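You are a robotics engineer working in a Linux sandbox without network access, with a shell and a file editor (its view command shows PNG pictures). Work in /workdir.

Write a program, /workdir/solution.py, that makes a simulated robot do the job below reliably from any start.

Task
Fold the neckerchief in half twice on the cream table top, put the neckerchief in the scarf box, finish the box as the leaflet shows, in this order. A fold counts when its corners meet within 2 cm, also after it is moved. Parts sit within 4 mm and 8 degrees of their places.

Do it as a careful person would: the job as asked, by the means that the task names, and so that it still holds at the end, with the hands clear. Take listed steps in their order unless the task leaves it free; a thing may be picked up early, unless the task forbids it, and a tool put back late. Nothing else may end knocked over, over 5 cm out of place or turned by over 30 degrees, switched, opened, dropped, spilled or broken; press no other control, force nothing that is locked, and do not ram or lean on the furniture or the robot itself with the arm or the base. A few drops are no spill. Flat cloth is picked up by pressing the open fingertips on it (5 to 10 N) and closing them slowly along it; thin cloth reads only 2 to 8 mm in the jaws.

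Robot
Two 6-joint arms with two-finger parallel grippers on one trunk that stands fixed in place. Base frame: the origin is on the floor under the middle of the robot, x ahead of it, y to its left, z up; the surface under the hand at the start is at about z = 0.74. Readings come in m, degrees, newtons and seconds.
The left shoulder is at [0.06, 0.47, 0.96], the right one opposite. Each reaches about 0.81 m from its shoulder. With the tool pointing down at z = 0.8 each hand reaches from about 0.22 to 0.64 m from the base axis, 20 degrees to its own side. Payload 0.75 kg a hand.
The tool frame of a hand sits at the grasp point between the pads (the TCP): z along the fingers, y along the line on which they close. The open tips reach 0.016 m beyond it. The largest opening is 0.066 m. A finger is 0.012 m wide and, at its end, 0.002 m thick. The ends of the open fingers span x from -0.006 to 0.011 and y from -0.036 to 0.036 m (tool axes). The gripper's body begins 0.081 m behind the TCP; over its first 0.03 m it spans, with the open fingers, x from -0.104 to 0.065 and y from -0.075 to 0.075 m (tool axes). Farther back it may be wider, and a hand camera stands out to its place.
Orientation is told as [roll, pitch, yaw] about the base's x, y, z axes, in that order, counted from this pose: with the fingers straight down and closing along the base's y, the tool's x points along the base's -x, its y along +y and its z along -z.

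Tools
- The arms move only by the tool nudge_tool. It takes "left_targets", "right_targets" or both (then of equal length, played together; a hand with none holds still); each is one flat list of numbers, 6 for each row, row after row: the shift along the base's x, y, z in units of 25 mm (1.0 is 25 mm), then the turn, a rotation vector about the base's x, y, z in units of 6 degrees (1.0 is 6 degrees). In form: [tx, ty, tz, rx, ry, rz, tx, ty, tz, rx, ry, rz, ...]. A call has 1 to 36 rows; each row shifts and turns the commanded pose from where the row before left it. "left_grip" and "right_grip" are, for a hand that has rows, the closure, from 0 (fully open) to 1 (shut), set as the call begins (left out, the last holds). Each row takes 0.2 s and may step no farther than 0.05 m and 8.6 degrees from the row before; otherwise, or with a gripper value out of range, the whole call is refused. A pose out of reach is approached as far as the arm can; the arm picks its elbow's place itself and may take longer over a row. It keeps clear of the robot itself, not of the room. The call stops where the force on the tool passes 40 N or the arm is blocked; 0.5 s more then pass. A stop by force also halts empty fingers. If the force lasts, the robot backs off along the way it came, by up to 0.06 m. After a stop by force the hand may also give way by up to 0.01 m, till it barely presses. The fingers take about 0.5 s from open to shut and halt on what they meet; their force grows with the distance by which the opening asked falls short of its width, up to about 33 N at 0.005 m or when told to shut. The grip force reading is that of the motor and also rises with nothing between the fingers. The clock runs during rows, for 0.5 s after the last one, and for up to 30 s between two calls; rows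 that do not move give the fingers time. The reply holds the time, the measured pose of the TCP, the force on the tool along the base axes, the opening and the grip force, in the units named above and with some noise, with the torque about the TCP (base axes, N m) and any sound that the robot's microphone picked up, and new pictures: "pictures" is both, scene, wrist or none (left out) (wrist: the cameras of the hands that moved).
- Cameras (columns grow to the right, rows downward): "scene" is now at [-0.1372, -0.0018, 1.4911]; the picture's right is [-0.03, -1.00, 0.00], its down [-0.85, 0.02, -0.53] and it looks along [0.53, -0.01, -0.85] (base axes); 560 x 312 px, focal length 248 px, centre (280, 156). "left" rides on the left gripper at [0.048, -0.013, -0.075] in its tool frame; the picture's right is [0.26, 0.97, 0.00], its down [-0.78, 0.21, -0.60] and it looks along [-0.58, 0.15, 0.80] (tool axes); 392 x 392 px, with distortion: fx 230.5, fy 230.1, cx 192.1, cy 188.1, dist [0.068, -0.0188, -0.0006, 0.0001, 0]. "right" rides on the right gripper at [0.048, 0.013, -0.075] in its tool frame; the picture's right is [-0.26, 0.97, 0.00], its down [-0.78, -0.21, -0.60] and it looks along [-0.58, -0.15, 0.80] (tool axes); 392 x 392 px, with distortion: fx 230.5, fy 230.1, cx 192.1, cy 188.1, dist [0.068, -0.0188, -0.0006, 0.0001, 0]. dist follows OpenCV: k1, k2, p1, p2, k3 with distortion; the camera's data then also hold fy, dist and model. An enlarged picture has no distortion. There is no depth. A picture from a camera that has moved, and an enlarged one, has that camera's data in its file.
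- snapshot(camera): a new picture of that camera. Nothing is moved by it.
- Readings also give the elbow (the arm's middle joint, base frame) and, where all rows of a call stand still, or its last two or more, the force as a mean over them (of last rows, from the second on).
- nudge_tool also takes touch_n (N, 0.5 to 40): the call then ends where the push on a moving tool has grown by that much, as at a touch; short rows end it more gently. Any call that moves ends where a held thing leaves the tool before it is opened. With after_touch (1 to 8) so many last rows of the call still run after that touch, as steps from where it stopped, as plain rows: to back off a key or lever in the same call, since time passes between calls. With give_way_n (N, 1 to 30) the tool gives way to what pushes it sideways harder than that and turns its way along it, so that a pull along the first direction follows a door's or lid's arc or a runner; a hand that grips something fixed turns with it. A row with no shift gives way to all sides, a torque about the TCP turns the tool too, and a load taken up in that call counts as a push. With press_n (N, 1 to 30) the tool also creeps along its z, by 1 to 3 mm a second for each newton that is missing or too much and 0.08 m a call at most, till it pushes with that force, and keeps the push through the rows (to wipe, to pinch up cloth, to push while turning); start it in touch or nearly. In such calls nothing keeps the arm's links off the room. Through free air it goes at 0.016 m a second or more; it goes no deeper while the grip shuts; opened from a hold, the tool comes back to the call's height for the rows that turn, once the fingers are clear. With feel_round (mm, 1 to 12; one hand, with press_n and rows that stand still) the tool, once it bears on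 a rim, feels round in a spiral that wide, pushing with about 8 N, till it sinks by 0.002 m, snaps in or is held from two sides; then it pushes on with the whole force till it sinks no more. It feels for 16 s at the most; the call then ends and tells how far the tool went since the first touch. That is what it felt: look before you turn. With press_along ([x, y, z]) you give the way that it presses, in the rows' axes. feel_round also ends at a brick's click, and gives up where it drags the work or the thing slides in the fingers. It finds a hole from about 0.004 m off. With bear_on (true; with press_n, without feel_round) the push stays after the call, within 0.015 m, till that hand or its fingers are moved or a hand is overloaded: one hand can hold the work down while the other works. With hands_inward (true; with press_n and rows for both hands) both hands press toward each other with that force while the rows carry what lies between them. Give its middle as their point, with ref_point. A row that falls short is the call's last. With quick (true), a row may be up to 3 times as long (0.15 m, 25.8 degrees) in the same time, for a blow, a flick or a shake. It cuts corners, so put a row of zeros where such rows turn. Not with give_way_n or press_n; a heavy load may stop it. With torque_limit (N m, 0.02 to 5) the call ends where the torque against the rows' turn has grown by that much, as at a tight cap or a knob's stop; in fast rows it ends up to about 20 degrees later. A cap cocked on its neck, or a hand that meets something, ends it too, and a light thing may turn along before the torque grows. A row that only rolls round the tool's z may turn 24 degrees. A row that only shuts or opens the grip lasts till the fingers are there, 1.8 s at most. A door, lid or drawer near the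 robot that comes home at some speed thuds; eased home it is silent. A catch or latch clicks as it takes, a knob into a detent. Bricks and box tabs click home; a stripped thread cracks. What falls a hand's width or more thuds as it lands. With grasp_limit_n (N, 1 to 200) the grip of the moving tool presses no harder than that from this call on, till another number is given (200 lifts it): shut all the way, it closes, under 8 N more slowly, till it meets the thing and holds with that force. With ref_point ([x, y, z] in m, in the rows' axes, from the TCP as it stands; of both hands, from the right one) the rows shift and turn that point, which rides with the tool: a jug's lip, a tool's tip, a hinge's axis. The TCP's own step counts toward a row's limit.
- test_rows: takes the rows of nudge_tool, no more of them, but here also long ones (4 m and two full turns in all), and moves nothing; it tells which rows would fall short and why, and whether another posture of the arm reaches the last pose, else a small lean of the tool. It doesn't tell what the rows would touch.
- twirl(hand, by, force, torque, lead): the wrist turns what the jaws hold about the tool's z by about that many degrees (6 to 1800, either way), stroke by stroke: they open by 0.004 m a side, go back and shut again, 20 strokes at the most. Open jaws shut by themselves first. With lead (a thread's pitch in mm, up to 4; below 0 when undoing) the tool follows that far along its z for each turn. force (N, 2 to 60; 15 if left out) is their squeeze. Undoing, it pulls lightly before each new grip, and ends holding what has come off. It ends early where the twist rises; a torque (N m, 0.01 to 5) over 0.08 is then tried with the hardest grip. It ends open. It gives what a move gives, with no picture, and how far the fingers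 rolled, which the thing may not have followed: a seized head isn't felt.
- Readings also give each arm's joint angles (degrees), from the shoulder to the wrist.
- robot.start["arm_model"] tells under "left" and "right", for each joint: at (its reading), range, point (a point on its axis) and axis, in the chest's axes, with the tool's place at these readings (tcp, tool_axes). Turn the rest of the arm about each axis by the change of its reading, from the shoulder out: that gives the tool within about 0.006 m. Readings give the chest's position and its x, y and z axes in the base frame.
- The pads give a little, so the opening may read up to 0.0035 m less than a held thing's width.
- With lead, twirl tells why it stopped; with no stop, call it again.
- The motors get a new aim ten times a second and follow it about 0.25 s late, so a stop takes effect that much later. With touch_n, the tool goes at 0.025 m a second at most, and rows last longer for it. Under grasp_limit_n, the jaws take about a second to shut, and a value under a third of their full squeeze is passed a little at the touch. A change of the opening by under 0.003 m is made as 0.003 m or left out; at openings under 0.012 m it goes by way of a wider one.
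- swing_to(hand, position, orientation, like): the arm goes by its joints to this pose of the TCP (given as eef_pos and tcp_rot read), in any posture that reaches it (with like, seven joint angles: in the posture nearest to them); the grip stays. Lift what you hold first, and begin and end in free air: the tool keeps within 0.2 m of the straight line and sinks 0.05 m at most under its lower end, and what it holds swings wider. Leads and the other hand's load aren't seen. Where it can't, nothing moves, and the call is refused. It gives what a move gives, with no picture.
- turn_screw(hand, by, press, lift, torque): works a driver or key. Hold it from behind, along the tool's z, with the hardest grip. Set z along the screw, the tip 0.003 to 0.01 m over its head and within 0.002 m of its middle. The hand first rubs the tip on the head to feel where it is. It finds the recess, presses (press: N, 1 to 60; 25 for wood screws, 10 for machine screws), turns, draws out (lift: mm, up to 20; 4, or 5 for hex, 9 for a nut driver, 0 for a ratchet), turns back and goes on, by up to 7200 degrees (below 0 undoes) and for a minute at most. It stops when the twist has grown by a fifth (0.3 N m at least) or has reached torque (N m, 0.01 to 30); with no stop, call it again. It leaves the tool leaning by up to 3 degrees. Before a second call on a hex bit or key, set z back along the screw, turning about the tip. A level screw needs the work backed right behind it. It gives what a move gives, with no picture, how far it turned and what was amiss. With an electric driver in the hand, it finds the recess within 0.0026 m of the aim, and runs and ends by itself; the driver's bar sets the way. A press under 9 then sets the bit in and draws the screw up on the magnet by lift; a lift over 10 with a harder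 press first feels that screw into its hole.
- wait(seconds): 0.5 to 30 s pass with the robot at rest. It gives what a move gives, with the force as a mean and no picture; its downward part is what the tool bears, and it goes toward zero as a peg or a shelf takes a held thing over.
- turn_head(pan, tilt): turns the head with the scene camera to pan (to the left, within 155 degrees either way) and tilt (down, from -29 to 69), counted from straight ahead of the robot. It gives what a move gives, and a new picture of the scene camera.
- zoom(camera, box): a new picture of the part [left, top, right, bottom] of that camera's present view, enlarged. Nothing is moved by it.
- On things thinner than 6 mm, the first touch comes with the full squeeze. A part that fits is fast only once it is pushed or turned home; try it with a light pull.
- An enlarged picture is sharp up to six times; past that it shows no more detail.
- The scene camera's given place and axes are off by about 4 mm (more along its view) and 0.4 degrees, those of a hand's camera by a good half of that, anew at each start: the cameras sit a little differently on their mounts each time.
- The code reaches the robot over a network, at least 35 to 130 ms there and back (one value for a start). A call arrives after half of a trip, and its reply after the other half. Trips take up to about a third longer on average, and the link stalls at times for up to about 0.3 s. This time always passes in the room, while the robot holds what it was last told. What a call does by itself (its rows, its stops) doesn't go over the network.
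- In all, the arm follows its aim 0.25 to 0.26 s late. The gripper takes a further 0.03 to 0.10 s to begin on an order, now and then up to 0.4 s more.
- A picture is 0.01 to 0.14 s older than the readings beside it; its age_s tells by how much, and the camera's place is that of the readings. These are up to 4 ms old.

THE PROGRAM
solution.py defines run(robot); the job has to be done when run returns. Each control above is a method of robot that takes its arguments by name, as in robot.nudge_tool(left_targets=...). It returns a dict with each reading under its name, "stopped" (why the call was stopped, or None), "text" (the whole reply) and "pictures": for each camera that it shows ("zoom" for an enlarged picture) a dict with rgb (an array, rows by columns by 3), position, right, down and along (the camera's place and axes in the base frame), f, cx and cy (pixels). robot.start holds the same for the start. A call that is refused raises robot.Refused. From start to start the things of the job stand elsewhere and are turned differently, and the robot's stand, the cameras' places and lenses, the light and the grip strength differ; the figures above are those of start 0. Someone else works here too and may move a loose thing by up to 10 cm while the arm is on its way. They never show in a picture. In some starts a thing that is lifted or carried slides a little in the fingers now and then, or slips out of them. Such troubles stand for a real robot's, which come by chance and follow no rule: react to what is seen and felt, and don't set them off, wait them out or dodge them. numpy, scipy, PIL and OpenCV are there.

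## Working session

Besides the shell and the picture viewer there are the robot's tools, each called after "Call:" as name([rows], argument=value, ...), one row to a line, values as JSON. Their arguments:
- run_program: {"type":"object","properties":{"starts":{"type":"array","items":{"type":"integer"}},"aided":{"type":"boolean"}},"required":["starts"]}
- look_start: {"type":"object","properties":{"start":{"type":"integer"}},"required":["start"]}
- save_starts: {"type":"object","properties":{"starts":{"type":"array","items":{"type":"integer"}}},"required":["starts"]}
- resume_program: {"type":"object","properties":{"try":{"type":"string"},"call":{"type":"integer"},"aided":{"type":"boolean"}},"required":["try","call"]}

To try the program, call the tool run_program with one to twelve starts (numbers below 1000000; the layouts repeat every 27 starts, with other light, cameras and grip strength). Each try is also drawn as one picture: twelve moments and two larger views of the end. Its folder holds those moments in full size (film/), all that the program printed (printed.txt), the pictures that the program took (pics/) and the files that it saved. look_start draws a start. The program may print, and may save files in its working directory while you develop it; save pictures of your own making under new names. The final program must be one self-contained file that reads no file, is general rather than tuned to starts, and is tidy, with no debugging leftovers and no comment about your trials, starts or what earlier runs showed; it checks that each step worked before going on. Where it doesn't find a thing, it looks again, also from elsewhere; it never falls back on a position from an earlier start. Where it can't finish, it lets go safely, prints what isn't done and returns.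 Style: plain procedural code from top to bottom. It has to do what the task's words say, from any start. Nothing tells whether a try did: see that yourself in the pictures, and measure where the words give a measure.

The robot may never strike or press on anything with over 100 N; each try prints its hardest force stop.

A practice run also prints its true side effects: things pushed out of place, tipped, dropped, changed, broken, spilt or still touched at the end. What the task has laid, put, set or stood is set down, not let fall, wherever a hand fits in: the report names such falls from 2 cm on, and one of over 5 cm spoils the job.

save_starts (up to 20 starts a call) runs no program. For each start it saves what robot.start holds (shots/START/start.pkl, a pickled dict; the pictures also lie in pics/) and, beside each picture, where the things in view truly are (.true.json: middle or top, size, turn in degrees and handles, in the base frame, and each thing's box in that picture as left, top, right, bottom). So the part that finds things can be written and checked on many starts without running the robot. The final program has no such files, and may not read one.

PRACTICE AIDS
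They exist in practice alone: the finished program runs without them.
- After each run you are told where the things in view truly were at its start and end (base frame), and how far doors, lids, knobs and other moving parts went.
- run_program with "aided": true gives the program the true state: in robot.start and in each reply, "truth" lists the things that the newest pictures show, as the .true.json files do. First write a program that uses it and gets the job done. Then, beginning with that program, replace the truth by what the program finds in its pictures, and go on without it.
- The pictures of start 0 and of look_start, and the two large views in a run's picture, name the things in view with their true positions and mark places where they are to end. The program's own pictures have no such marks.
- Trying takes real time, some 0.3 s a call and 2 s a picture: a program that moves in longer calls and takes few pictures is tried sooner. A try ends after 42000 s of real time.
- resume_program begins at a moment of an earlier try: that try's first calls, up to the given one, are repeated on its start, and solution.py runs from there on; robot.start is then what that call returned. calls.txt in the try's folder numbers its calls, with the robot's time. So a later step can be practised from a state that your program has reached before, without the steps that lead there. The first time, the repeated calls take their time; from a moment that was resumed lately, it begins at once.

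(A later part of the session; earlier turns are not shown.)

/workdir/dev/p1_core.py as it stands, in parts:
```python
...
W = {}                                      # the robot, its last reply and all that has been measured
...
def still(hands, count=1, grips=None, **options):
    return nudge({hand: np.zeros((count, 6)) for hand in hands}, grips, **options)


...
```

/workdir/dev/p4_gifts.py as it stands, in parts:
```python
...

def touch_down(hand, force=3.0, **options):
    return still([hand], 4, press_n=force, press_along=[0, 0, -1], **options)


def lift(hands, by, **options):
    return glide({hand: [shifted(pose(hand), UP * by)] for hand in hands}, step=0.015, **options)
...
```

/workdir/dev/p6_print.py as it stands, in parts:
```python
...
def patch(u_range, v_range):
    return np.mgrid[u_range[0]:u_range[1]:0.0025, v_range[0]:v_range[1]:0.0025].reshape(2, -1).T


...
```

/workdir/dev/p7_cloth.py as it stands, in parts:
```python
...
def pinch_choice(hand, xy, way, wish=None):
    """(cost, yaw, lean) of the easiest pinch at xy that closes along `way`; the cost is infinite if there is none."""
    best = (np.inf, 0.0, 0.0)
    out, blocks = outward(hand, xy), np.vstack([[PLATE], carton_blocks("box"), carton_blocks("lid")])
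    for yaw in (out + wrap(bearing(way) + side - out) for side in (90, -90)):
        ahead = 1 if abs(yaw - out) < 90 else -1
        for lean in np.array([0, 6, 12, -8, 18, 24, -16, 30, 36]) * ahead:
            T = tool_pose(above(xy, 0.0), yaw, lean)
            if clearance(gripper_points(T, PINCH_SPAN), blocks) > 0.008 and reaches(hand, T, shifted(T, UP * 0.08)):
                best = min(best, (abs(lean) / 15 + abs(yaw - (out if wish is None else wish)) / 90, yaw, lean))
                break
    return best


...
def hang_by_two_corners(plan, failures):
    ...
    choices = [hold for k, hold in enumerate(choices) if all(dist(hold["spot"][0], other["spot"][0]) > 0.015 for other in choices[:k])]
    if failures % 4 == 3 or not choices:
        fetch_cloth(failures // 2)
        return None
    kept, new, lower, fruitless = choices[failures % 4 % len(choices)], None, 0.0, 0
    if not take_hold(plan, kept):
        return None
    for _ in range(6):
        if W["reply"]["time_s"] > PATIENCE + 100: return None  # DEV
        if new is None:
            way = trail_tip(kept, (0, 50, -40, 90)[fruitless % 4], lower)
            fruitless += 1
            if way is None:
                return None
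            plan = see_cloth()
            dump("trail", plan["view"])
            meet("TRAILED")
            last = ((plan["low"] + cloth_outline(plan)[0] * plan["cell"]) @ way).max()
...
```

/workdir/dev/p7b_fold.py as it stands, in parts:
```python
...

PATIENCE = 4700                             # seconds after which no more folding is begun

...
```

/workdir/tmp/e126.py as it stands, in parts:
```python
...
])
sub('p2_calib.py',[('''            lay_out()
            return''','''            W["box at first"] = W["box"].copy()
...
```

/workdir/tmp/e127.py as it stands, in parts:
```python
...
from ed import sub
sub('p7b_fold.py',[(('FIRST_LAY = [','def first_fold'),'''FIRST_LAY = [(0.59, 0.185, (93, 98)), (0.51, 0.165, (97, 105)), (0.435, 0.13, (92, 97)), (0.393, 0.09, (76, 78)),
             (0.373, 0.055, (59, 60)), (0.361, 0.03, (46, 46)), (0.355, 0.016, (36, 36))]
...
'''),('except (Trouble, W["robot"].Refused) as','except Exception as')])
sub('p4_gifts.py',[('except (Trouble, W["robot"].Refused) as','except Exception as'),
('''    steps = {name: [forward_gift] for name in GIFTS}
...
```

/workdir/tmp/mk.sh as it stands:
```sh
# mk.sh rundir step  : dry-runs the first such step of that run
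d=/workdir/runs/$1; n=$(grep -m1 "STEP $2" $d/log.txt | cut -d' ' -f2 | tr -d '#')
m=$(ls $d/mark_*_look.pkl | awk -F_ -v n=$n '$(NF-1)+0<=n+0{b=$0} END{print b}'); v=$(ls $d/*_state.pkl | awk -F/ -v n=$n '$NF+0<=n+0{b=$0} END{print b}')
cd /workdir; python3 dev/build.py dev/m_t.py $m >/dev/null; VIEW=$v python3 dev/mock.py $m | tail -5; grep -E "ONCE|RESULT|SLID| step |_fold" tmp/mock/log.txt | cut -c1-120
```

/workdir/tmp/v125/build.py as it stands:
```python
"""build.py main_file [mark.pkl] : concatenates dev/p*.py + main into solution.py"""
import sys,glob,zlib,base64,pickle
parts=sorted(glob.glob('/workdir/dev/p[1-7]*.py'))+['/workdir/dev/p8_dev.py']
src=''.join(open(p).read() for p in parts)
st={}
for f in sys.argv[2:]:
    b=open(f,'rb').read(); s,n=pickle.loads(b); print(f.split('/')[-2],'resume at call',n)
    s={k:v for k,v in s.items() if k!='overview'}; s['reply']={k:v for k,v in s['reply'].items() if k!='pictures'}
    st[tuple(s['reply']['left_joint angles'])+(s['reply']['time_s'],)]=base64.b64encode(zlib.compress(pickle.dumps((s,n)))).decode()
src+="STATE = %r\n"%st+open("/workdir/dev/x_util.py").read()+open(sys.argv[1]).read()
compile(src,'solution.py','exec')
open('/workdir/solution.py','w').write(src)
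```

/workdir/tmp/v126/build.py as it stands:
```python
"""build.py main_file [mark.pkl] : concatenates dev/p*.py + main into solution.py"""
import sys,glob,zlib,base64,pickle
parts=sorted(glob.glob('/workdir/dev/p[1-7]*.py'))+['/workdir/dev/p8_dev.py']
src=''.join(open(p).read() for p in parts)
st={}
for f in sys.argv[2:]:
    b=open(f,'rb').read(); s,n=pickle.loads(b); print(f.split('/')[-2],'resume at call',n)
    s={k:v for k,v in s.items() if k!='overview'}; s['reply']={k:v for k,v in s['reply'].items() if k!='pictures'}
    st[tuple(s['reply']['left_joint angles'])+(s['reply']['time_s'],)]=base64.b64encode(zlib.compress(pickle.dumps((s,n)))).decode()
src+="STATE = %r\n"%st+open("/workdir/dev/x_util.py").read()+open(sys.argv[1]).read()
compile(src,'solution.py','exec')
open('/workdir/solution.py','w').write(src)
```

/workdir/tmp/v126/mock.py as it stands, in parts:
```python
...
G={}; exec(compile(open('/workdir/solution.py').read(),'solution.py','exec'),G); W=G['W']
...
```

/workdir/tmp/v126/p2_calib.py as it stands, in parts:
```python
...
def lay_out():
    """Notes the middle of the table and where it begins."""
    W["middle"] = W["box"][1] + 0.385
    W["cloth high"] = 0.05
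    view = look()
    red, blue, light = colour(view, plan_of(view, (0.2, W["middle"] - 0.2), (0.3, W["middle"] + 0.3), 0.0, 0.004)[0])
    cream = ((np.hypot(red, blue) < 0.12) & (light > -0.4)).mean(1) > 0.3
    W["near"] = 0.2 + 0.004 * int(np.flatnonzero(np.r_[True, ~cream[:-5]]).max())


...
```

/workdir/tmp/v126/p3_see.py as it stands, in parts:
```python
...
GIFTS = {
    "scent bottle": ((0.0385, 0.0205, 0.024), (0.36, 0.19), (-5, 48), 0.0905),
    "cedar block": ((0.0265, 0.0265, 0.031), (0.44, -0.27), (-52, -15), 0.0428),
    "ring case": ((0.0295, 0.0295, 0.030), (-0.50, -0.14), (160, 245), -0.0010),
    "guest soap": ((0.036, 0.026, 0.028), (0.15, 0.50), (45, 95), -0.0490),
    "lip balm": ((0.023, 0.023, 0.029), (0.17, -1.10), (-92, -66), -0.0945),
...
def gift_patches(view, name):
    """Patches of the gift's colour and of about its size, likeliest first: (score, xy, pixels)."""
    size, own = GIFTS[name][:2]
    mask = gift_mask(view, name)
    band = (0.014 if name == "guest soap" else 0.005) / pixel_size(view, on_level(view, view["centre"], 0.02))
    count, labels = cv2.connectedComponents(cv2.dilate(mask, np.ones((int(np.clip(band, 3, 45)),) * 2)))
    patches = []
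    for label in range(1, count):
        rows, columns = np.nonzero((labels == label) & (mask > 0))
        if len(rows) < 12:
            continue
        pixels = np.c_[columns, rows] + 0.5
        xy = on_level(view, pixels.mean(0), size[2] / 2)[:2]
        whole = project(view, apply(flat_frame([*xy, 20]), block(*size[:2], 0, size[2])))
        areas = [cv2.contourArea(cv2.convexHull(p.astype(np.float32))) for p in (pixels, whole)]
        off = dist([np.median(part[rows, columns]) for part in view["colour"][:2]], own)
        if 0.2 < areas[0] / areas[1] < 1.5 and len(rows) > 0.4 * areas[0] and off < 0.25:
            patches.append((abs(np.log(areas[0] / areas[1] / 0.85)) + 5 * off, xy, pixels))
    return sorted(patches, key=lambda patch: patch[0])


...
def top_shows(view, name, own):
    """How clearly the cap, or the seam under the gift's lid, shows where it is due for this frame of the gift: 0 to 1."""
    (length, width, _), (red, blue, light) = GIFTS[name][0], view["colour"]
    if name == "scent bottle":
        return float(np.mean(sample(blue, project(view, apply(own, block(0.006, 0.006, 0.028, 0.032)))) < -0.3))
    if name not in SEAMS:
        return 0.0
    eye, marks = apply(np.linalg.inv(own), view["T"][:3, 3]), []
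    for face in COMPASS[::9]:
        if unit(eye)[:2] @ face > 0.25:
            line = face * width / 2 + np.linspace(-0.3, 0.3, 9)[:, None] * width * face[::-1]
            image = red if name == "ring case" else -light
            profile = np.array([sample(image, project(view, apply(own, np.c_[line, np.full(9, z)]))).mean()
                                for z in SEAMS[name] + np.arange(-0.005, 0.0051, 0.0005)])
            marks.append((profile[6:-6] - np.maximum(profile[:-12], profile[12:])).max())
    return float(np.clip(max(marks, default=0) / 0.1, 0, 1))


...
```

```bash
cd /workdir && cat dev/p5_lid.py dev/p6_print.py
```

```text
# ---------------------------------------------------------------- the lid

RIBBON, KNOT = 0.025, 0.027                 # widths; the knot's is along the lid's long side
LID_HOME = BOX_HIGH + 0.002 - LID_HIGH      # height of the lid's rim when it sits on the box


def lid_marks(eye):
    """Points on the edges of the lid's navy fields that show well from `eye`, and points just inside these."""
    length, width, _ = SHAPES["lid"][0]
    marks = [(x, RIBBON / 2, 0, 1) for x in np.arange(0.03, length - 0.01, 0.008)]
    marks += [(RIBBON / 2, y, 1, 0) for y in np.arange(0.08, width - 0.005, 0.006)]
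    marks += [(x, width, 0, -1) for x in np.arange(0.025, length - 0.01, 0.012)]
    marks += [(length, y, -1, 0) for y in np.arange(0.025, width - 0.01, 0.012)]
    marks = np.vstack([np.array(marks) * [a, b, a, b] for a in (1, -1) for b in (1, -1)])
    outer = (abs(marks[:, :2]) == [length, width]).any(1)
    marks = marks[~outer | (((eye[:2] - marks[:, :2]) * marks[:, 2:]).sum(1) > 0)]
    top = np.full(len(marks), LID_HIGH)
    return np.c_[marks[:, :2], top], np.c_[marks[:, :2] + 0.001 * marks[:, 2:], top]


def fit_lid(view, T, spread, reaches_px):
    """The lid's frame, from a guess T and the spread of its errors (turns, shifts); None if it isn't there."""
    red, blue, _ = colour(view)
    rgb = view["rgb"] / W[view["camera"]]["tint"]
    points, inner = lid_marks(apply(np.linalg.inv(T), view["T"][:3, 3]))
    x = np.zeros(6)
    for reach in reaches_px:
        pixels = project(view, apply(nudged(T, x), points))
        normal = project(view, apply(nudged(T, x), inner)) - pixels
        along = project(view, apply(nudged(T, x), points + np.cross(inner - points, UP))) - pixels
        along /= np.linalg.norm(along, axis=1, keepdims=True)
        normal -= along * (normal * along).sum(1, keepdims=True)
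        normal /= np.linalg.norm(normal, axis=1, keepdims=True)
        steps = np.arange(-reach - 3, reach + 3.01, 0.5)
        lines = pixels[:, None] + normal[:, None] * steps[:, None]
        blueness, warmth, inside = sample(blue - red, lines), sample(rgb[..., 0] - 0.5 * rgb[..., 2], lines), in_picture(view, lines)
        fits = (blueness[:, 12:] > 0.35) & (blueness[:, :-12] < 0.15) & (warmth[:, :-12] > 0.15) & inside[:, 12:] & inside[:, :-12]
        fall = (warmth[:, 5:-7] - warmth[:, 7:-5]) * fits
        found = np.flatnonzero(fall.max(1) > 0.02)
        if len(found) < 25:
            return None
        best = fall[found] * (fall[found] > 0.6 * fall[found].max(1, keepdims=True))
        best *= abs(np.arange(fall.shape[1]) - fall[found].argmax(1)[:, None]) < 5
        seen = pixels[found] + normal[found] * (best @ steps[6:-6] / best.sum(1))[:, None]

        def misses(x):
            return ((project(view, apply(nudged(T, x), points[found])) - seen) * normal[found]).sum(1)
        x = least_squares(lambda x: np.r_[misses(x), x / spread], x, loss="soft_l1", f_scale=reach / 6, x_scale=spread).x
    note("fit_lid", view["camera"], len(found), "%.2f" % np.median(abs(misses(x))), np.degrees(x[:3]), x[3:] * 1000)
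    return nudged(T, x) if np.median(abs(misses(x))) < 0.7 else None


def over_box(xy):
    return clearance([above(xy, 0.0)], carton_blocks("box")) < 0.11


def locate_lid():
    """The lid's frame wherever it lies, on the table or on the box; None if it isn't seen."""
    place = find_carton("lid", look())
    if place is None:
        return None
    view = look_at(carton_corners("lid", place), 0.05)
    level = None if over_box(place) else fit_lid(view, flat_frame(place), [1e-4, 1e-4, 0.1, 0.01, 0.01, 1e-4], (15, 8, 4, 3))
    if level is not None:
        return level
    height = LID_HOME * over_box(place)
    middle = on_level(view, project(view, above(place, LID_HIGH)), LID_HIGH + height)
    return fit_lid(view, flat_frame([*middle[:2], place[2]], height), [0.1, 0.1, 0.1, 0.02, 0.02, 0.015], (20, 10, 5, 3))


def lid_in_hand(hand, held, spread=(0.05, 0.005, 0.03, 0.004, 0.004, 0.001)):
    """The lid's frame in the tool's, as the hand's camera shows it; None if it isn't where it should be."""
    view = hand_view(hand)
    dump("lid", (view, pose(hand) @ held))
    T = fit_lid(view, pose(hand) @ held, spread, (20, 10, 5, 3))
    return None if T is None else np.linalg.inv(pose(hand)) @ T


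def knot_grips(hand, lid):
    """The tool's poses on the knot that the arm can take, best first."""
    poses = []
    for yaw in (90, -90):
        for lean in (0, 10, -10, 20, -20, 30, -30):
            T = lid @ tool_pose([0, 0, LID_HIGH + 0.005 + 0.00015 * abs(lean)], yaw, lean)
            if reaches(hand, T) and reaches(hand, shifted(T, UP * 0.07)):
                poses.append((abs(lean) / 10 + abs(solve_arm(hand, T)[5]), T))
                break
    return [T for _, T in sorted(poses, key=lambda choice: choice[0])]


def take_lid(hand, lid, T):
    """Grips the lid by its knot. Gives the lid's frame in the tool's, or None."""
    grip = np.linalg.inv(lid) @ T
    over_all(hand, shifted(T, UP * 0.06), grips={hand: 0.05}, rest=2, pictures="wrist")
    seen = lid_in_hand(hand, np.linalg.inv(pose(hand)) @ lid, (0.003, 0.003, 0.02, 0.004, 0.004, 0.002))
    if seen is None or gap(pose(hand) @ seen, lid)[0] > 0.01:
        return None
    T = pose(hand) @ seen @ grip
    glide({hand: [shifted(T, UP * 0.025)]}, step=0.015, rest=1)
    settle({hand: shifted(T, UP * 0.025)})
    glide({hand: [T]}, step=0.008, rest=1)
    settle({hand: T}, 0.0015)
    still([hand], 5, {hand: 0}, grasp_limit_n=30)
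    note("knot", opening(hand), W["reply"][hand + "_gripper_force"])
    if not holds(hand, KNOT):
        release(hand, 0.05 - min(opening(hand), 0.035))
        return None
    return np.linalg.inv(grip)


def carry_lid(hand, held, frames, step=0.02):
    """Takes the lid through these frames. Gives its frame in the tool's, seen anew, or None if it is gone."""
    glide({hand: [T @ np.linalg.inv(held) for T in frames]}, step=step, rest=2, pictures="wrist")
    if not holds(hand, KNOT):
        return None
    seen = lid_in_hand(hand, held)
    return held if seen is None else seen


def lid_to_middle(hand, held):
    """Lays the lid, lengthwise like the box, on the middle of the table, where both hands reach it."""
    lid = pose(hand) @ held
    start = np.r_[lid[:2, 3], bearing(lid[:, 0])]
    goal = np.array([0.355, max(0.0, W["box"][1] + 0.29), 0.0])
    yaw = outward(hand, start) + wrap(bearing(np.cross(pose(hand)[:3, 1], UP)) - outward(hand, start))
    goal[2] = start[2] + (wrap(-start[2], 180) if hand == "right" else -90 - yaw if yaw < 45 else 90 - yaw)
    if hand == "right":
        frames = [flat_frame(place, max(lid[2, 3] - W["table"], BOX_HIGH) + 0.018) for place in (start, goal)]
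    else:                                   # it turns where it is clear of the robot
        first, last = np.r_[0.41, start[1:]], np.array([0.41, (start[1] + goal[1]) / 2, goal[2]])
        frames = [flat_frame(place, 0.025) for place in (start, first, (first + last) / 2, last, goal)]
    held = carry_lid(hand, held, frames)
    if held is not None:
        set_down(hand, flat_frame(goal) @ np.linalg.inv(held))


def slide_box_back(hand):
    """By the knot of its lid, slides a box that the work has shifted back to where it stood."""
    back = flat_frame(W["box at first"], 0.003) @ np.linalg.inv(flat_frame(W["box"]))
    glide({hand: [shifted(pose(hand), UP * 0.003), back @ pose(hand)]}, step=0.006, rest=1)
    sink(hand, shifted(pose(hand), -0.008 * UP), 3, PUSH)
    note("SLID", (W["box at first"] - W["box"]) * [1000, 1000, 1])
    W["box"] = W["box at first"]


def put_lid_on(held):
    hand = "right"
    lid = pose(hand) @ held
    start = np.r_[lid[:2, 3], bearing(lid[:, 0])]
    goal = np.r_[W["box"][:2], start[2] + wrap(W["box"][2] - start[2], 180)]
    held = carry_lid(hand, held, [flat_frame(start, BOX_HIGH + 0.022), flat_frame(goal, BOX_HIGH + 0.018)])
    if held is None:
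        return
    if push_home(hand, held, goal, BOX_HIGH, LID_HOME):
        if dist(W["box"][:2], W["box at first"][:2]) > 0.025:
            slide_box_back(hand)
        release(hand)
    else:
        lid_to_middle(hand, held)


def forward_lid(lid):
    """Takes the lid one step nearer to its place: to where the right hand reaches it, or onto the box."""
    place = lid[:2, 3]
    hand = "right" if dist(place, shoulder("right")[:2]) < 0.62 and knot_grips("right", lid) else "left"
    if not knot_grips(hand, lid):
        raise Trouble("the lid cannot be reached")
    box = locate_carton("box")[0] if hand == "right" and not over_box(place) else None
    held = take_lid(hand, lid, knot_grips(hand, lid)[0])
    if held is not None and box is not None:
        W["box"] = box
        put_lid_on(held)
    elif held is not None:
        lid_to_middle(hand, held)


def close_box():
    """Puts the lid on, till it is seen to sit level and all the way down."""
    for _ in range(12):
        try:
            survey()
            lid = locate_lid()
            if lid is None:
                continue
            note("lid", lid[:3, 3], np.degrees(lid[2, :2]))
            if over_box(lid[:2, 3]) and abs(lid[2, 3] - W["table"] - LID_HOME) < 0.007 and lid[2, 2] > np.cos(np.radians(1.6)):
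                return
            forward_lid(lid)
        except Exception as trouble:
            note("TROUBLE", trouble, where())
            free_the_hands(trouble)
    raise Trouble("the lid is not on the box")


# ---------------------------------------------------------------- reading the neckerchief's print

CLOTH = 0.39                                # length of a side
LYING = 0.002                               # height of the cloth's upper face on the table
CELL = 0.002


def ink_of_print(u, v):
    """The print at the distances u and v from two edges: 1 is white, 0 red and -1 blue."""
    inside = np.minimum(np.minimum(u, CLOTH - u), np.minimum(v, CLOTH - v))
    i, j = np.round((u - CLOTH / 2) / 0.03), np.round((v - CLOTH / 2) / 0.03)
    off = abs(u - CLOTH / 2 - 0.03 * i) + abs(v - CLOTH / 2 - 0.03 * j)
    dots = np.where((i + j) % 2, off < 0.008, 0.6 * (off < 0.0035)) * (inside > 0.06)
    return dots + (abs(inside - 0.0172) < 0.0033) - 1.0 * (abs(inside - 0.0455) < 0.0055)


def soft_print(blur):
    """The blurred print, one cell a millimetre."""
    if ("print", blur) not in W:
        u, v = (np.mgrid[:round(CLOTH * 1000), :round(CLOTH * 1000)] + 0.5) / 1000
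        W["print", blur] = cv2.GaussianBlur(ink_of_print(u, v).astype(np.float32), (0, 0), blur * 1000)
    return W["print", blur]


def cloth_plan(view, low, high, height=LYING, cell=CELL):
    """The inks that a picture shows between two corners of the table, redrawn from above."""
    fine, seen = plan_of(view, low, np.asarray(high) + 1e-6, height, cell / 2)
    red, blue, light = colour(view, fine, 0.5)
    if view["camera"] != "scene":           # the black fingers hide what is behind them
        seen &= cv2.dilate(((light < -1.1) & (red < 0.3) & (blue < 0.3)).astype(np.uint8), np.ones((5, 5))) == 0
    ink = np.clip((0.8 - red) / 0.6, 0, 1) * np.clip((0.28 - blue) / 0.08, -1, 1)
    rows, columns = np.array(ink.shape) // 2 * 2
    ink, red, seen = (cv2.resize(part[:rows, :columns].astype(np.float32), (columns // 2, rows // 2), interpolation=cv2.INTER_AREA)
                      for part in (ink * seen, cloth_red(view, fine) & seen, seen))
    return {"ink": ink, "red": red > 0.5, "seen": seen > 0.9, "low": np.asarray(low) + cell / 4, "cell": cell}


def plan_sample(plan, image, points):
    """The values of an image that is laid out like the plan, at these points of the table."""
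    return map_coordinates(image.astype(np.float32, copy=False), np.moveaxis((points - plan["low"]) / plan["cell"], -1, 0), order=1)


def plan_at(plan, points, blur):
    """The blurred ink at these points of the table, and how well they are seen."""
    if blur not in plan:
        plan[blur] = [cv2.GaussianBlur(plan[part].astype(np.float32), (0, 0), blur / plan["cell"]) for part in ("ink", "seen")]
    return [plan_sample(plan, part, points) for part in plan[blur]]


def print_misses(plan, sheet, uv, blur):
    """How the plan differs from the print at the cloth points uv, laid out by sheet = (corner, way of u, way of v)."""
    ink, seen = plan_at(plan, on_sheet(sheet, uv), blur)
    due = map_coordinates(soft_print(blur + 0.0003), uv.T * 1000 - 0.5, order=1, mode="nearest")
    return (ink - seen * due) / max(np.linalg.norm(seen * due), 1e-3) + (seen.mean() < 0.4) / np.sqrt(len(uv))


def on_sheet(sheet, uv):
    return sheet[0] + np.asarray(uv, float) @ sheet[1:]


def patch(u_range, v_range):
    return np.mgrid[u_range[0]:u_range[1]:0.0025, v_range[0]:v_range[1]:0.0025].reshape(2, -1).T


def fit_print(plan, sheet, uv, blurs=(0.003, 0.0015)):
    """Shifts, turns and shears the sheet till its print matches the plan at uv; gives it with what is left over."""
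    middle = uv.mean(0)

    def laid(x):
        ways = np.array([heading(x[2]) * x[4], heading(x[3]) * x[5]])
        return np.vstack([x[:2] - middle @ ways, ways])
    x = guess = np.r_[on_sheet(sheet, middle), bearing(sheet[1]), bearing(sheet[2]), 1.0, 1.0]
    for blur in blurs:
        x = least_squares(lambda x: np.r_[print_misses(plan, laid(x), uv, blur), (x - guess) * [12, 12, 0.008, 0.008, 2, 2]], x,
                          x_scale=[1e-3, 1e-3, 1.0, 1.0, 0.02, 0.02], max_nfev=12).x
    return laid(x), float((print_misses(plan, laid(x), uv, blurs[-1]) ** 2).sum())


CORNER_PATCH = patch((0.006, 0.085), (0.006, 0.085))


def find_corners(plan, limit=0.5):
    """The cloth's corners that lie flat and in sight, clearest first: (sheet, how badly the print matches)."""
    ink = cv2.GaussianBlur(plan["ink"], (0, 0), 0.002 / plan["cell"])
    reach = int(0.1 / plan["cell"])
    grid = np.stack(np.mgrid[-reach:reach + 1, -reach:reach + 1], -1) * plan["cell"]
    halves = {1: [], -1: []}
    for angle in range(0, 360, 6):
        for side, misses in halves.items():
            u, v = grid @ heading(angle), grid @ heading(angle + 90 * side)
            used = ((v > 0.005) & (v < np.minimum(u, 0.062)) & (u < 0.085)).astype(np.float32)
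            due = used * map_coordinates(soft_print(0.0023), [u * 1000, v * 1000], order=1, mode="nearest")
            misses.append(1 + (cv2.filter2D(ink * ink, -1, used) - 2 * cv2.filter2D(ink, -1, due)) / (due ** 2).sum())
    first, second = np.array(halves[1]), np.array(halves[-1])
    both = np.array([first + np.roll(second, -k, 0) + 0.02 * abs(k - 15) for k in range(12, 19)])
    best = both.min((0, 1)) / 2
    fits = []
    while best.min() < limit + 0.25 and len(fits) < 8:
        i, j = np.unravel_index(best.argmin(), best.shape)
        k, angle = np.unravel_index(both[:, :, i, j].argmin(), both.shape[:2])
        sheet = np.array([plan["low"] + plan["cell"] * np.array([i, j]), heading(6 * angle), heading(6 * (angle + 12 + k))])
        fits.append(fit_print(plan, sheet, CORNER_PATCH))
        cv2.circle(best, (int(j), int(i)), int(0.035 / plan["cell"]), 9.0, -1)
    corners = []
    for sheet, miss in sorted(fits, key=lambda fit: fit[1]):
        if miss < limit and abs(sheet[1] @ sheet[2]) < 0.42 and all(dist(sheet[0], other[0]) > 0.025 for other, _ in corners):
            corners.append((sheet, miss))
    return corners


NODES = np.linspace(0.03, CLOTH - 0.03, 7)  # the print is followed from node to node


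def node_patch(node):
    return patch(*np.clip(NODES[list(node), None] + [-0.045, 0.045], [0.006, 0.08], [CLOTH - 0.08, CLOTH - 0.006]))


def follow_print(plan, corner):
    """How the cloth lies as far as its print can be followed from a corner: a sheet for each node (i, j)."""
    sheets, waiting, tried = {}, [(0.0, (0, 0), corner)], []
    while waiting:
        waiting.sort(key=lambda entry: -entry[0])
        _, node, guess = waiting.pop()
        if node in sheets or tried.count(node) > 1:
            continue
        tried.append(node)
        sheet, miss = fit_print(plan, guess, node_patch(node), (0.004, 0.002))
        uv = NODES[list(node)]
        if miss < 0.3 and dist(on_sheet(sheet, uv), on_sheet(guess, uv)) < 0.01 and abs(sheet[1] @ sheet[2]) < 0.45:
            sheets[node] = sheet
            waiting += [(miss, (node[0] + i, node[1] + j), sheet) for i, j in ((1, 0), (0, 1), (-1, 0), (0, -1))
                        if 0 <= node[0] + i < len(NODES) and 0 <= node[1] + j < len(NODES)]
    return sheets


def flipped(sheet):
    return sheet[[0, 2, 1]]


def flat_part(plan, corners):
    """The largest part of the cloth that can be followed from one of its corners."""
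    best = {}
    for corner in corners:
        if all(dist(on_sheet(sheet, NODES[list(node)]), corner[0]) > 0.06 for node, sheet in best.items()):
            best = max(best, follow_print(plan, corner), key=len)
    return best


def by_edges(sheets):
    """The same sheets four times, told from each edge in turn; the next edge begins where this one ends."""
    edges = [sheets]
    for _ in range(3):
        edges.append({(j, len(NODES) - 1 - i): np.array([on_sheet(sheet, (CLOTH, 0)), sheet[2], -sheet[1]])
                      for (i, j), sheet in edges[-1].items()})
    return edges


def cloth_middle():
    """The y on which the cloth is spread: between box and lid, and as nearly ahead of the robot as can be."""
    low, high = free_lane(0.23)
    return float(np.clip(0.0, low, high) if low < high else (low + high) / 2)


def see_cloth():
    """The plan of the table's middle, from the head camera."""
    low, high = np.array([0.2, cloth_middle() - 0.3]), np.array([0.68, cloth_middle() + 0.3])
    view = look_at([above((x, y), 0.0) for x in (low[0] + 0.02, high[0]) for y in (low[1], high[1])], 0.0)
    plan = cloth_plan(view, low, high)
    plan["view"] = view
    return plan


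def cloth_outline(plan):
    """The outline of the largest piece of cloth in the plan, as cells and as a filled mask."""
    filled = np.zeros(plan["red"].shape, np.uint8)
    closed = cv2.morphologyEx(plan["red"].astype(np.uint8), cv2.MORPH_CLOSE, cv2.getStructuringElement(cv2.MORPH_ELLIPSE, (11, 11)))
    outlines = cv2.findContours(closed, cv2.RETR_EXTERNAL, cv2.CHAIN_APPROX_NONE)[0]
    if not outlines or max(map(cv2.contourArea, outlines)) * plan["cell"] ** 2 < 0.002:
        raise Trouble("the neckerchief is not in sight")
    outline = max(outlines, key=cv2.contourArea)
    return outline[:, 0, ::-1], cv2.drawContours(filled, [outline], -1, 1, -1)


BORDER_PATCHES = [patch((CLOTH / 2 - 0.026, CLOTH / 2 + 0.026), (0.006, depth)) for depth in (0.036, 0.058)]


def find_borders(plan, worth):
    """The stretches of the outline that are worth something: (sheet with u = CLOTH / 2 there, how badly the hem's print matches)."""
    outline = plan["low"] + cloth_outline(plan)[0] * plan["cell"]
    borders = []
    for k in (k for k in range(0, len(outline), 6) if worth(outline[k]) > 0):
        along = unit(outline[(k + 9) % len(outline)] - outline[k - 9])
        guess = np.array([outline[k] - CLOTH / 2 * along, along, heading(bearing(along) + 90)])
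        sheet, miss = fit_print(plan, guess, BORDER_PATCHES[0])
        if miss < 0.55 and abs((on_sheet(sheet, (CLOTH / 2, 0)) - outline[k]) @ guess[2]) < 0.007:
            borders.append((sheet, miss + 0.4 * min((print_misses(plan, sheet, BORDER_PATCHES[1], 0.002) ** 2).sum(), 0.8)))
        else:
            borders.append((guess, 1.1))
    return borders
```

```bash
cd /workdir && python3 - <<'E'
p='dev/p7_cloth.py'; s=open(p).read()
s=s.replace('''        if W["reply"]["time_s"] > PATIENCE + 100: return None  # DEV\n''',''); open(p,'w').write(s)
E
cat > dev/final.py <<'E'
"""final.py [out] : the clean program"""
import ast,glob,sys,re,collections
src=''.join(open(p).read() for p in sorted(glob.glob('/workdir/dev/p[1-7]*.py')))
src='\n'.join(l for l in src.split('\n') if not l.rstrip().endswith('# DEV'))
DEV={'note','dump','mark','peek','meet','oc','true_state','off'}
lines=src.split('\n'); drop=set()
for n in ast.walk(ast.parse(src)):
    if isinstance(n,ast.Expr) and isinstance(n.value,ast.Call) and getattr(n.value.func,'id',None) in DEV:
        assert lines[n.lineno-1].strip().startswith(n.value.func.id), lines[n.lineno-1]
        drop|=set(range(n.lineno-1,n.end_lineno))
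src='\n'.join(l for k,l in enumerate(lines) if k not in drop)
tree=ast.parse(src)
loads=collections.Counter(n.id for n in ast.walk(tree) if isinstance(n,ast.Name) and isinstance(n.ctx,ast.Load))
top=set()
for n in tree.body:
    names=[n.name] if isinstance(n,(ast.FunctionDef,ast.ClassDef)) else [m.id for t in n.targets for m in ast.walk(t) if isinstance(m,ast.Name)] if isinstance(n,ast.Assign) else [(a.asname or a.name) for a in n.names] if isinstance(n,(ast.Import,ast.ImportFrom)) else []
    for a in names:
        if a in top: print('TWICE',a)
        top.add(a)
        if not loads[a] and a!='run': print('UNUSED',a)
import builtins
for f in tree.body:
    if not isinstance(f,ast.FunctionDef): continue
    st={m.id for m in ast.walk(f) if isinstance(m,ast.Name) and isinstance(m.ctx,ast.Store)}|{m.arg for m in ast.walk(f) if isinstance(m,ast.arg)}|{m.name for m in ast.walk(f) if isinstance(m,(ast.FunctionDef,ast.ExceptHandler)) and m is not f and m.name}
    ld={m.id for m in ast.walk(f) if isinstance(m,ast.Name) and isinstance(m.ctx,ast.Load)}
    if st-ld-{'_'}: print('unused in',f.name,st-ld-{'_'})
    if ld-st-top-set(dir(builtins)): print('UNDEFINED in',f.name,ld-st-top-set(dir(builtins)))
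    called={m.func.id for m in ast.walk(f) if isinstance(m,ast.Call) and isinstance(m.func,ast.Name)}
    if st&top: print('shadow in',f.name,st&top,'CALLED' if st&top&called else '')
for k,l in enumerate(src.split('\n')):
    if len(l)>150: print('long',k+1,len(l))
open(sys.argv[1] if len(sys.argv)>1 else '/workdir/tmp/final.py','w').write(src); print(len(src.split('\n')),'lines')
E
python3 dev/final.py; grep -n 'W\["[a-z ]*"\]' -o tmp/final.py | cut -d: -f2 | sort | uniq -c; grep -n "W.get\|W.pop" tmp/final.py
```

```text
UNUSED touch_down
shadow in gift_patches {'patch'} 
unused in top_shows {'length'}
shadow in pinch_choice {'ahead'} 
shadow in best_holds {'holds'} 
shadow in trail_corner {'holds'} 
shadow in hang_by_two_corners {'holds'} 
shadow in spread_from_heap {'holds'} 
long 1768 153
2660 lines
      4 W["box at first"]
     39 W["box"]
      2 W["cloth high"]
     11 W["cloth"]
      5 W["gifts"]
      2 W["laid away"]
      7 W["lid"]
      4 W["middle"]
      2 W["near"]
      4 W["overview"]
     12 W["reply"]
      6 W["robot"]
      1 W["seen close"]
     22 W["table"]
1175:    xy, close = W["gifts"].get(name), W.pop("seen close", None)
2614:    spots = middle_spots(plan, edges) if len(edges[0]) >= 35 and fresh(first_fold, 3) and not W.get("laid away") else None
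```

```bash
cd /workdir && cat > tmp/e127b.py <<'E'
import re,glob
def rep(f,a,b,n=1):
    p='/workdir/dev/'+f; s=open(p).read(); assert s.count(a)>=1,(f,a); assert n==0 or s.count(a)==n,(f,a,s.count(a)); open(p,'w').write(s.replace(a,b))
rep('p4_gifts.py','''def touch_down(hand, force=3.0, **options):
    return still([hand], 4, press_n=force, press_along=[0, 0, -1], **options)


''','')
rep('p3_see.py','key=lambda patch: patch[0]','key=lambda found: found[0]')
rep('p3_see.py','''    (length, width, _), (red, blue, light) = GIFTS[name][0], view["colour"]''','''    width, (red, blue, light) = GIFTS[name][0][1], view["colour"]''')
rep('p7_cloth.py','        ahead = 1 if abs','        forward = 1 if abs')
rep('p7_cloth.py','30, 36]) * ahead:','30, 36]) * forward:')
for f in ('p4_gifts.py','p5_lid.py'):
    p='/workdir/dev/'+f; s=open(p).read(); open(p,'w').write(re.sub(r'\bholds\(hand','holds_width(hand',s))
rep('p2_calib.py','''    W["cloth high"] = 0.05\n''','')
rep('p4_gifts.py','W["cloth high"]','0.05')
rep('p7b_fold.py','PATIENCE = 4700 ','PATIENCE = 2400 ')
E
python3 tmp/e127b.py && python3 dev/final.py && sed -n 1760,1766p tmp/final.py; grep -n "holds(" dev/p[1-8]*.py | grep -v "_holds("; grep -n "touch_down\|cloth high" dev/p[1-8]*.py
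```

```text
long 1763 153
2655 lines
    view = hand_view(hand)
    close = cloth_plan(view, xy - 0.12, xy + 0.12)
    points = xy + patch((-radius, radius), (-radius, radius))
    near_cloth = cv2.dilate(plan["red"].astype(np.float32), np.ones((9, 9))) * cv2.erode(plan["seen"].astype(np.float32), np.ones((7, 7)), borderValue=0)
    points = points[(np.linalg.norm(points - xy, axis=1) < radius) & (plan_sample(plan, near_cloth, points) > 0.5)]
    shift = np.zeros(2)
    for blur in (0.005, 0.002):
```

```bash
cd /workdir && python3 - <<'E'
p='dev/p7_cloth.py'; s=open(p).read()
a='''    near_cloth = cv2.dilate(plan["red"].astype(np.float32), np.ones((9, 9))) * cv2.erode(plan["seen"].astype(np.float32), np.ones((7, 7)), borderValue=0)
'''
b='''    near_cloth = cv2.dilate(plan["red"].astype(np.float32), np.ones((9, 9)))
    near_cloth *= cv2.erode(plan["seen"].astype(np.float32), np.ones((7, 7)), borderValue=0)
'''
assert a in s; open(p,'w').write(s.replace(a,b))
E
python3 dev/final.py; LID=1 bash tmp/mk.sh 125_start114 second_fold; python3 dev/build.py dev/m_none.py && python3 -c "
import os; os.chdir('/workdir/tmp/mock'); G={}; exec(open('/workdir/solution.py').read(),G); print(G['run'], G['PATIENCE'])"; mkdir -p tmp/v127 && cp dev/*.py tmp/v127/; grep -c "def run" solution.py; df -h /workdir | tail -1; du -sh runs
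```

```text
2656 lines
ok
437 #286 ONCE [ 7.651  3.851 13.756  0.    -0.5  ]
437 #286 ONCE [ 0.7   -4.85   6.822  0.     2.5  ]
437 #286 second_fold
437 #298 step 3.926499192123454 [-1.074  5.   ]
437 #330 RESULT True
<function run at 0x7f386b2d4540> 2400
2
/dev/vda        252G   20G   62G  25% /
18G	runs
```

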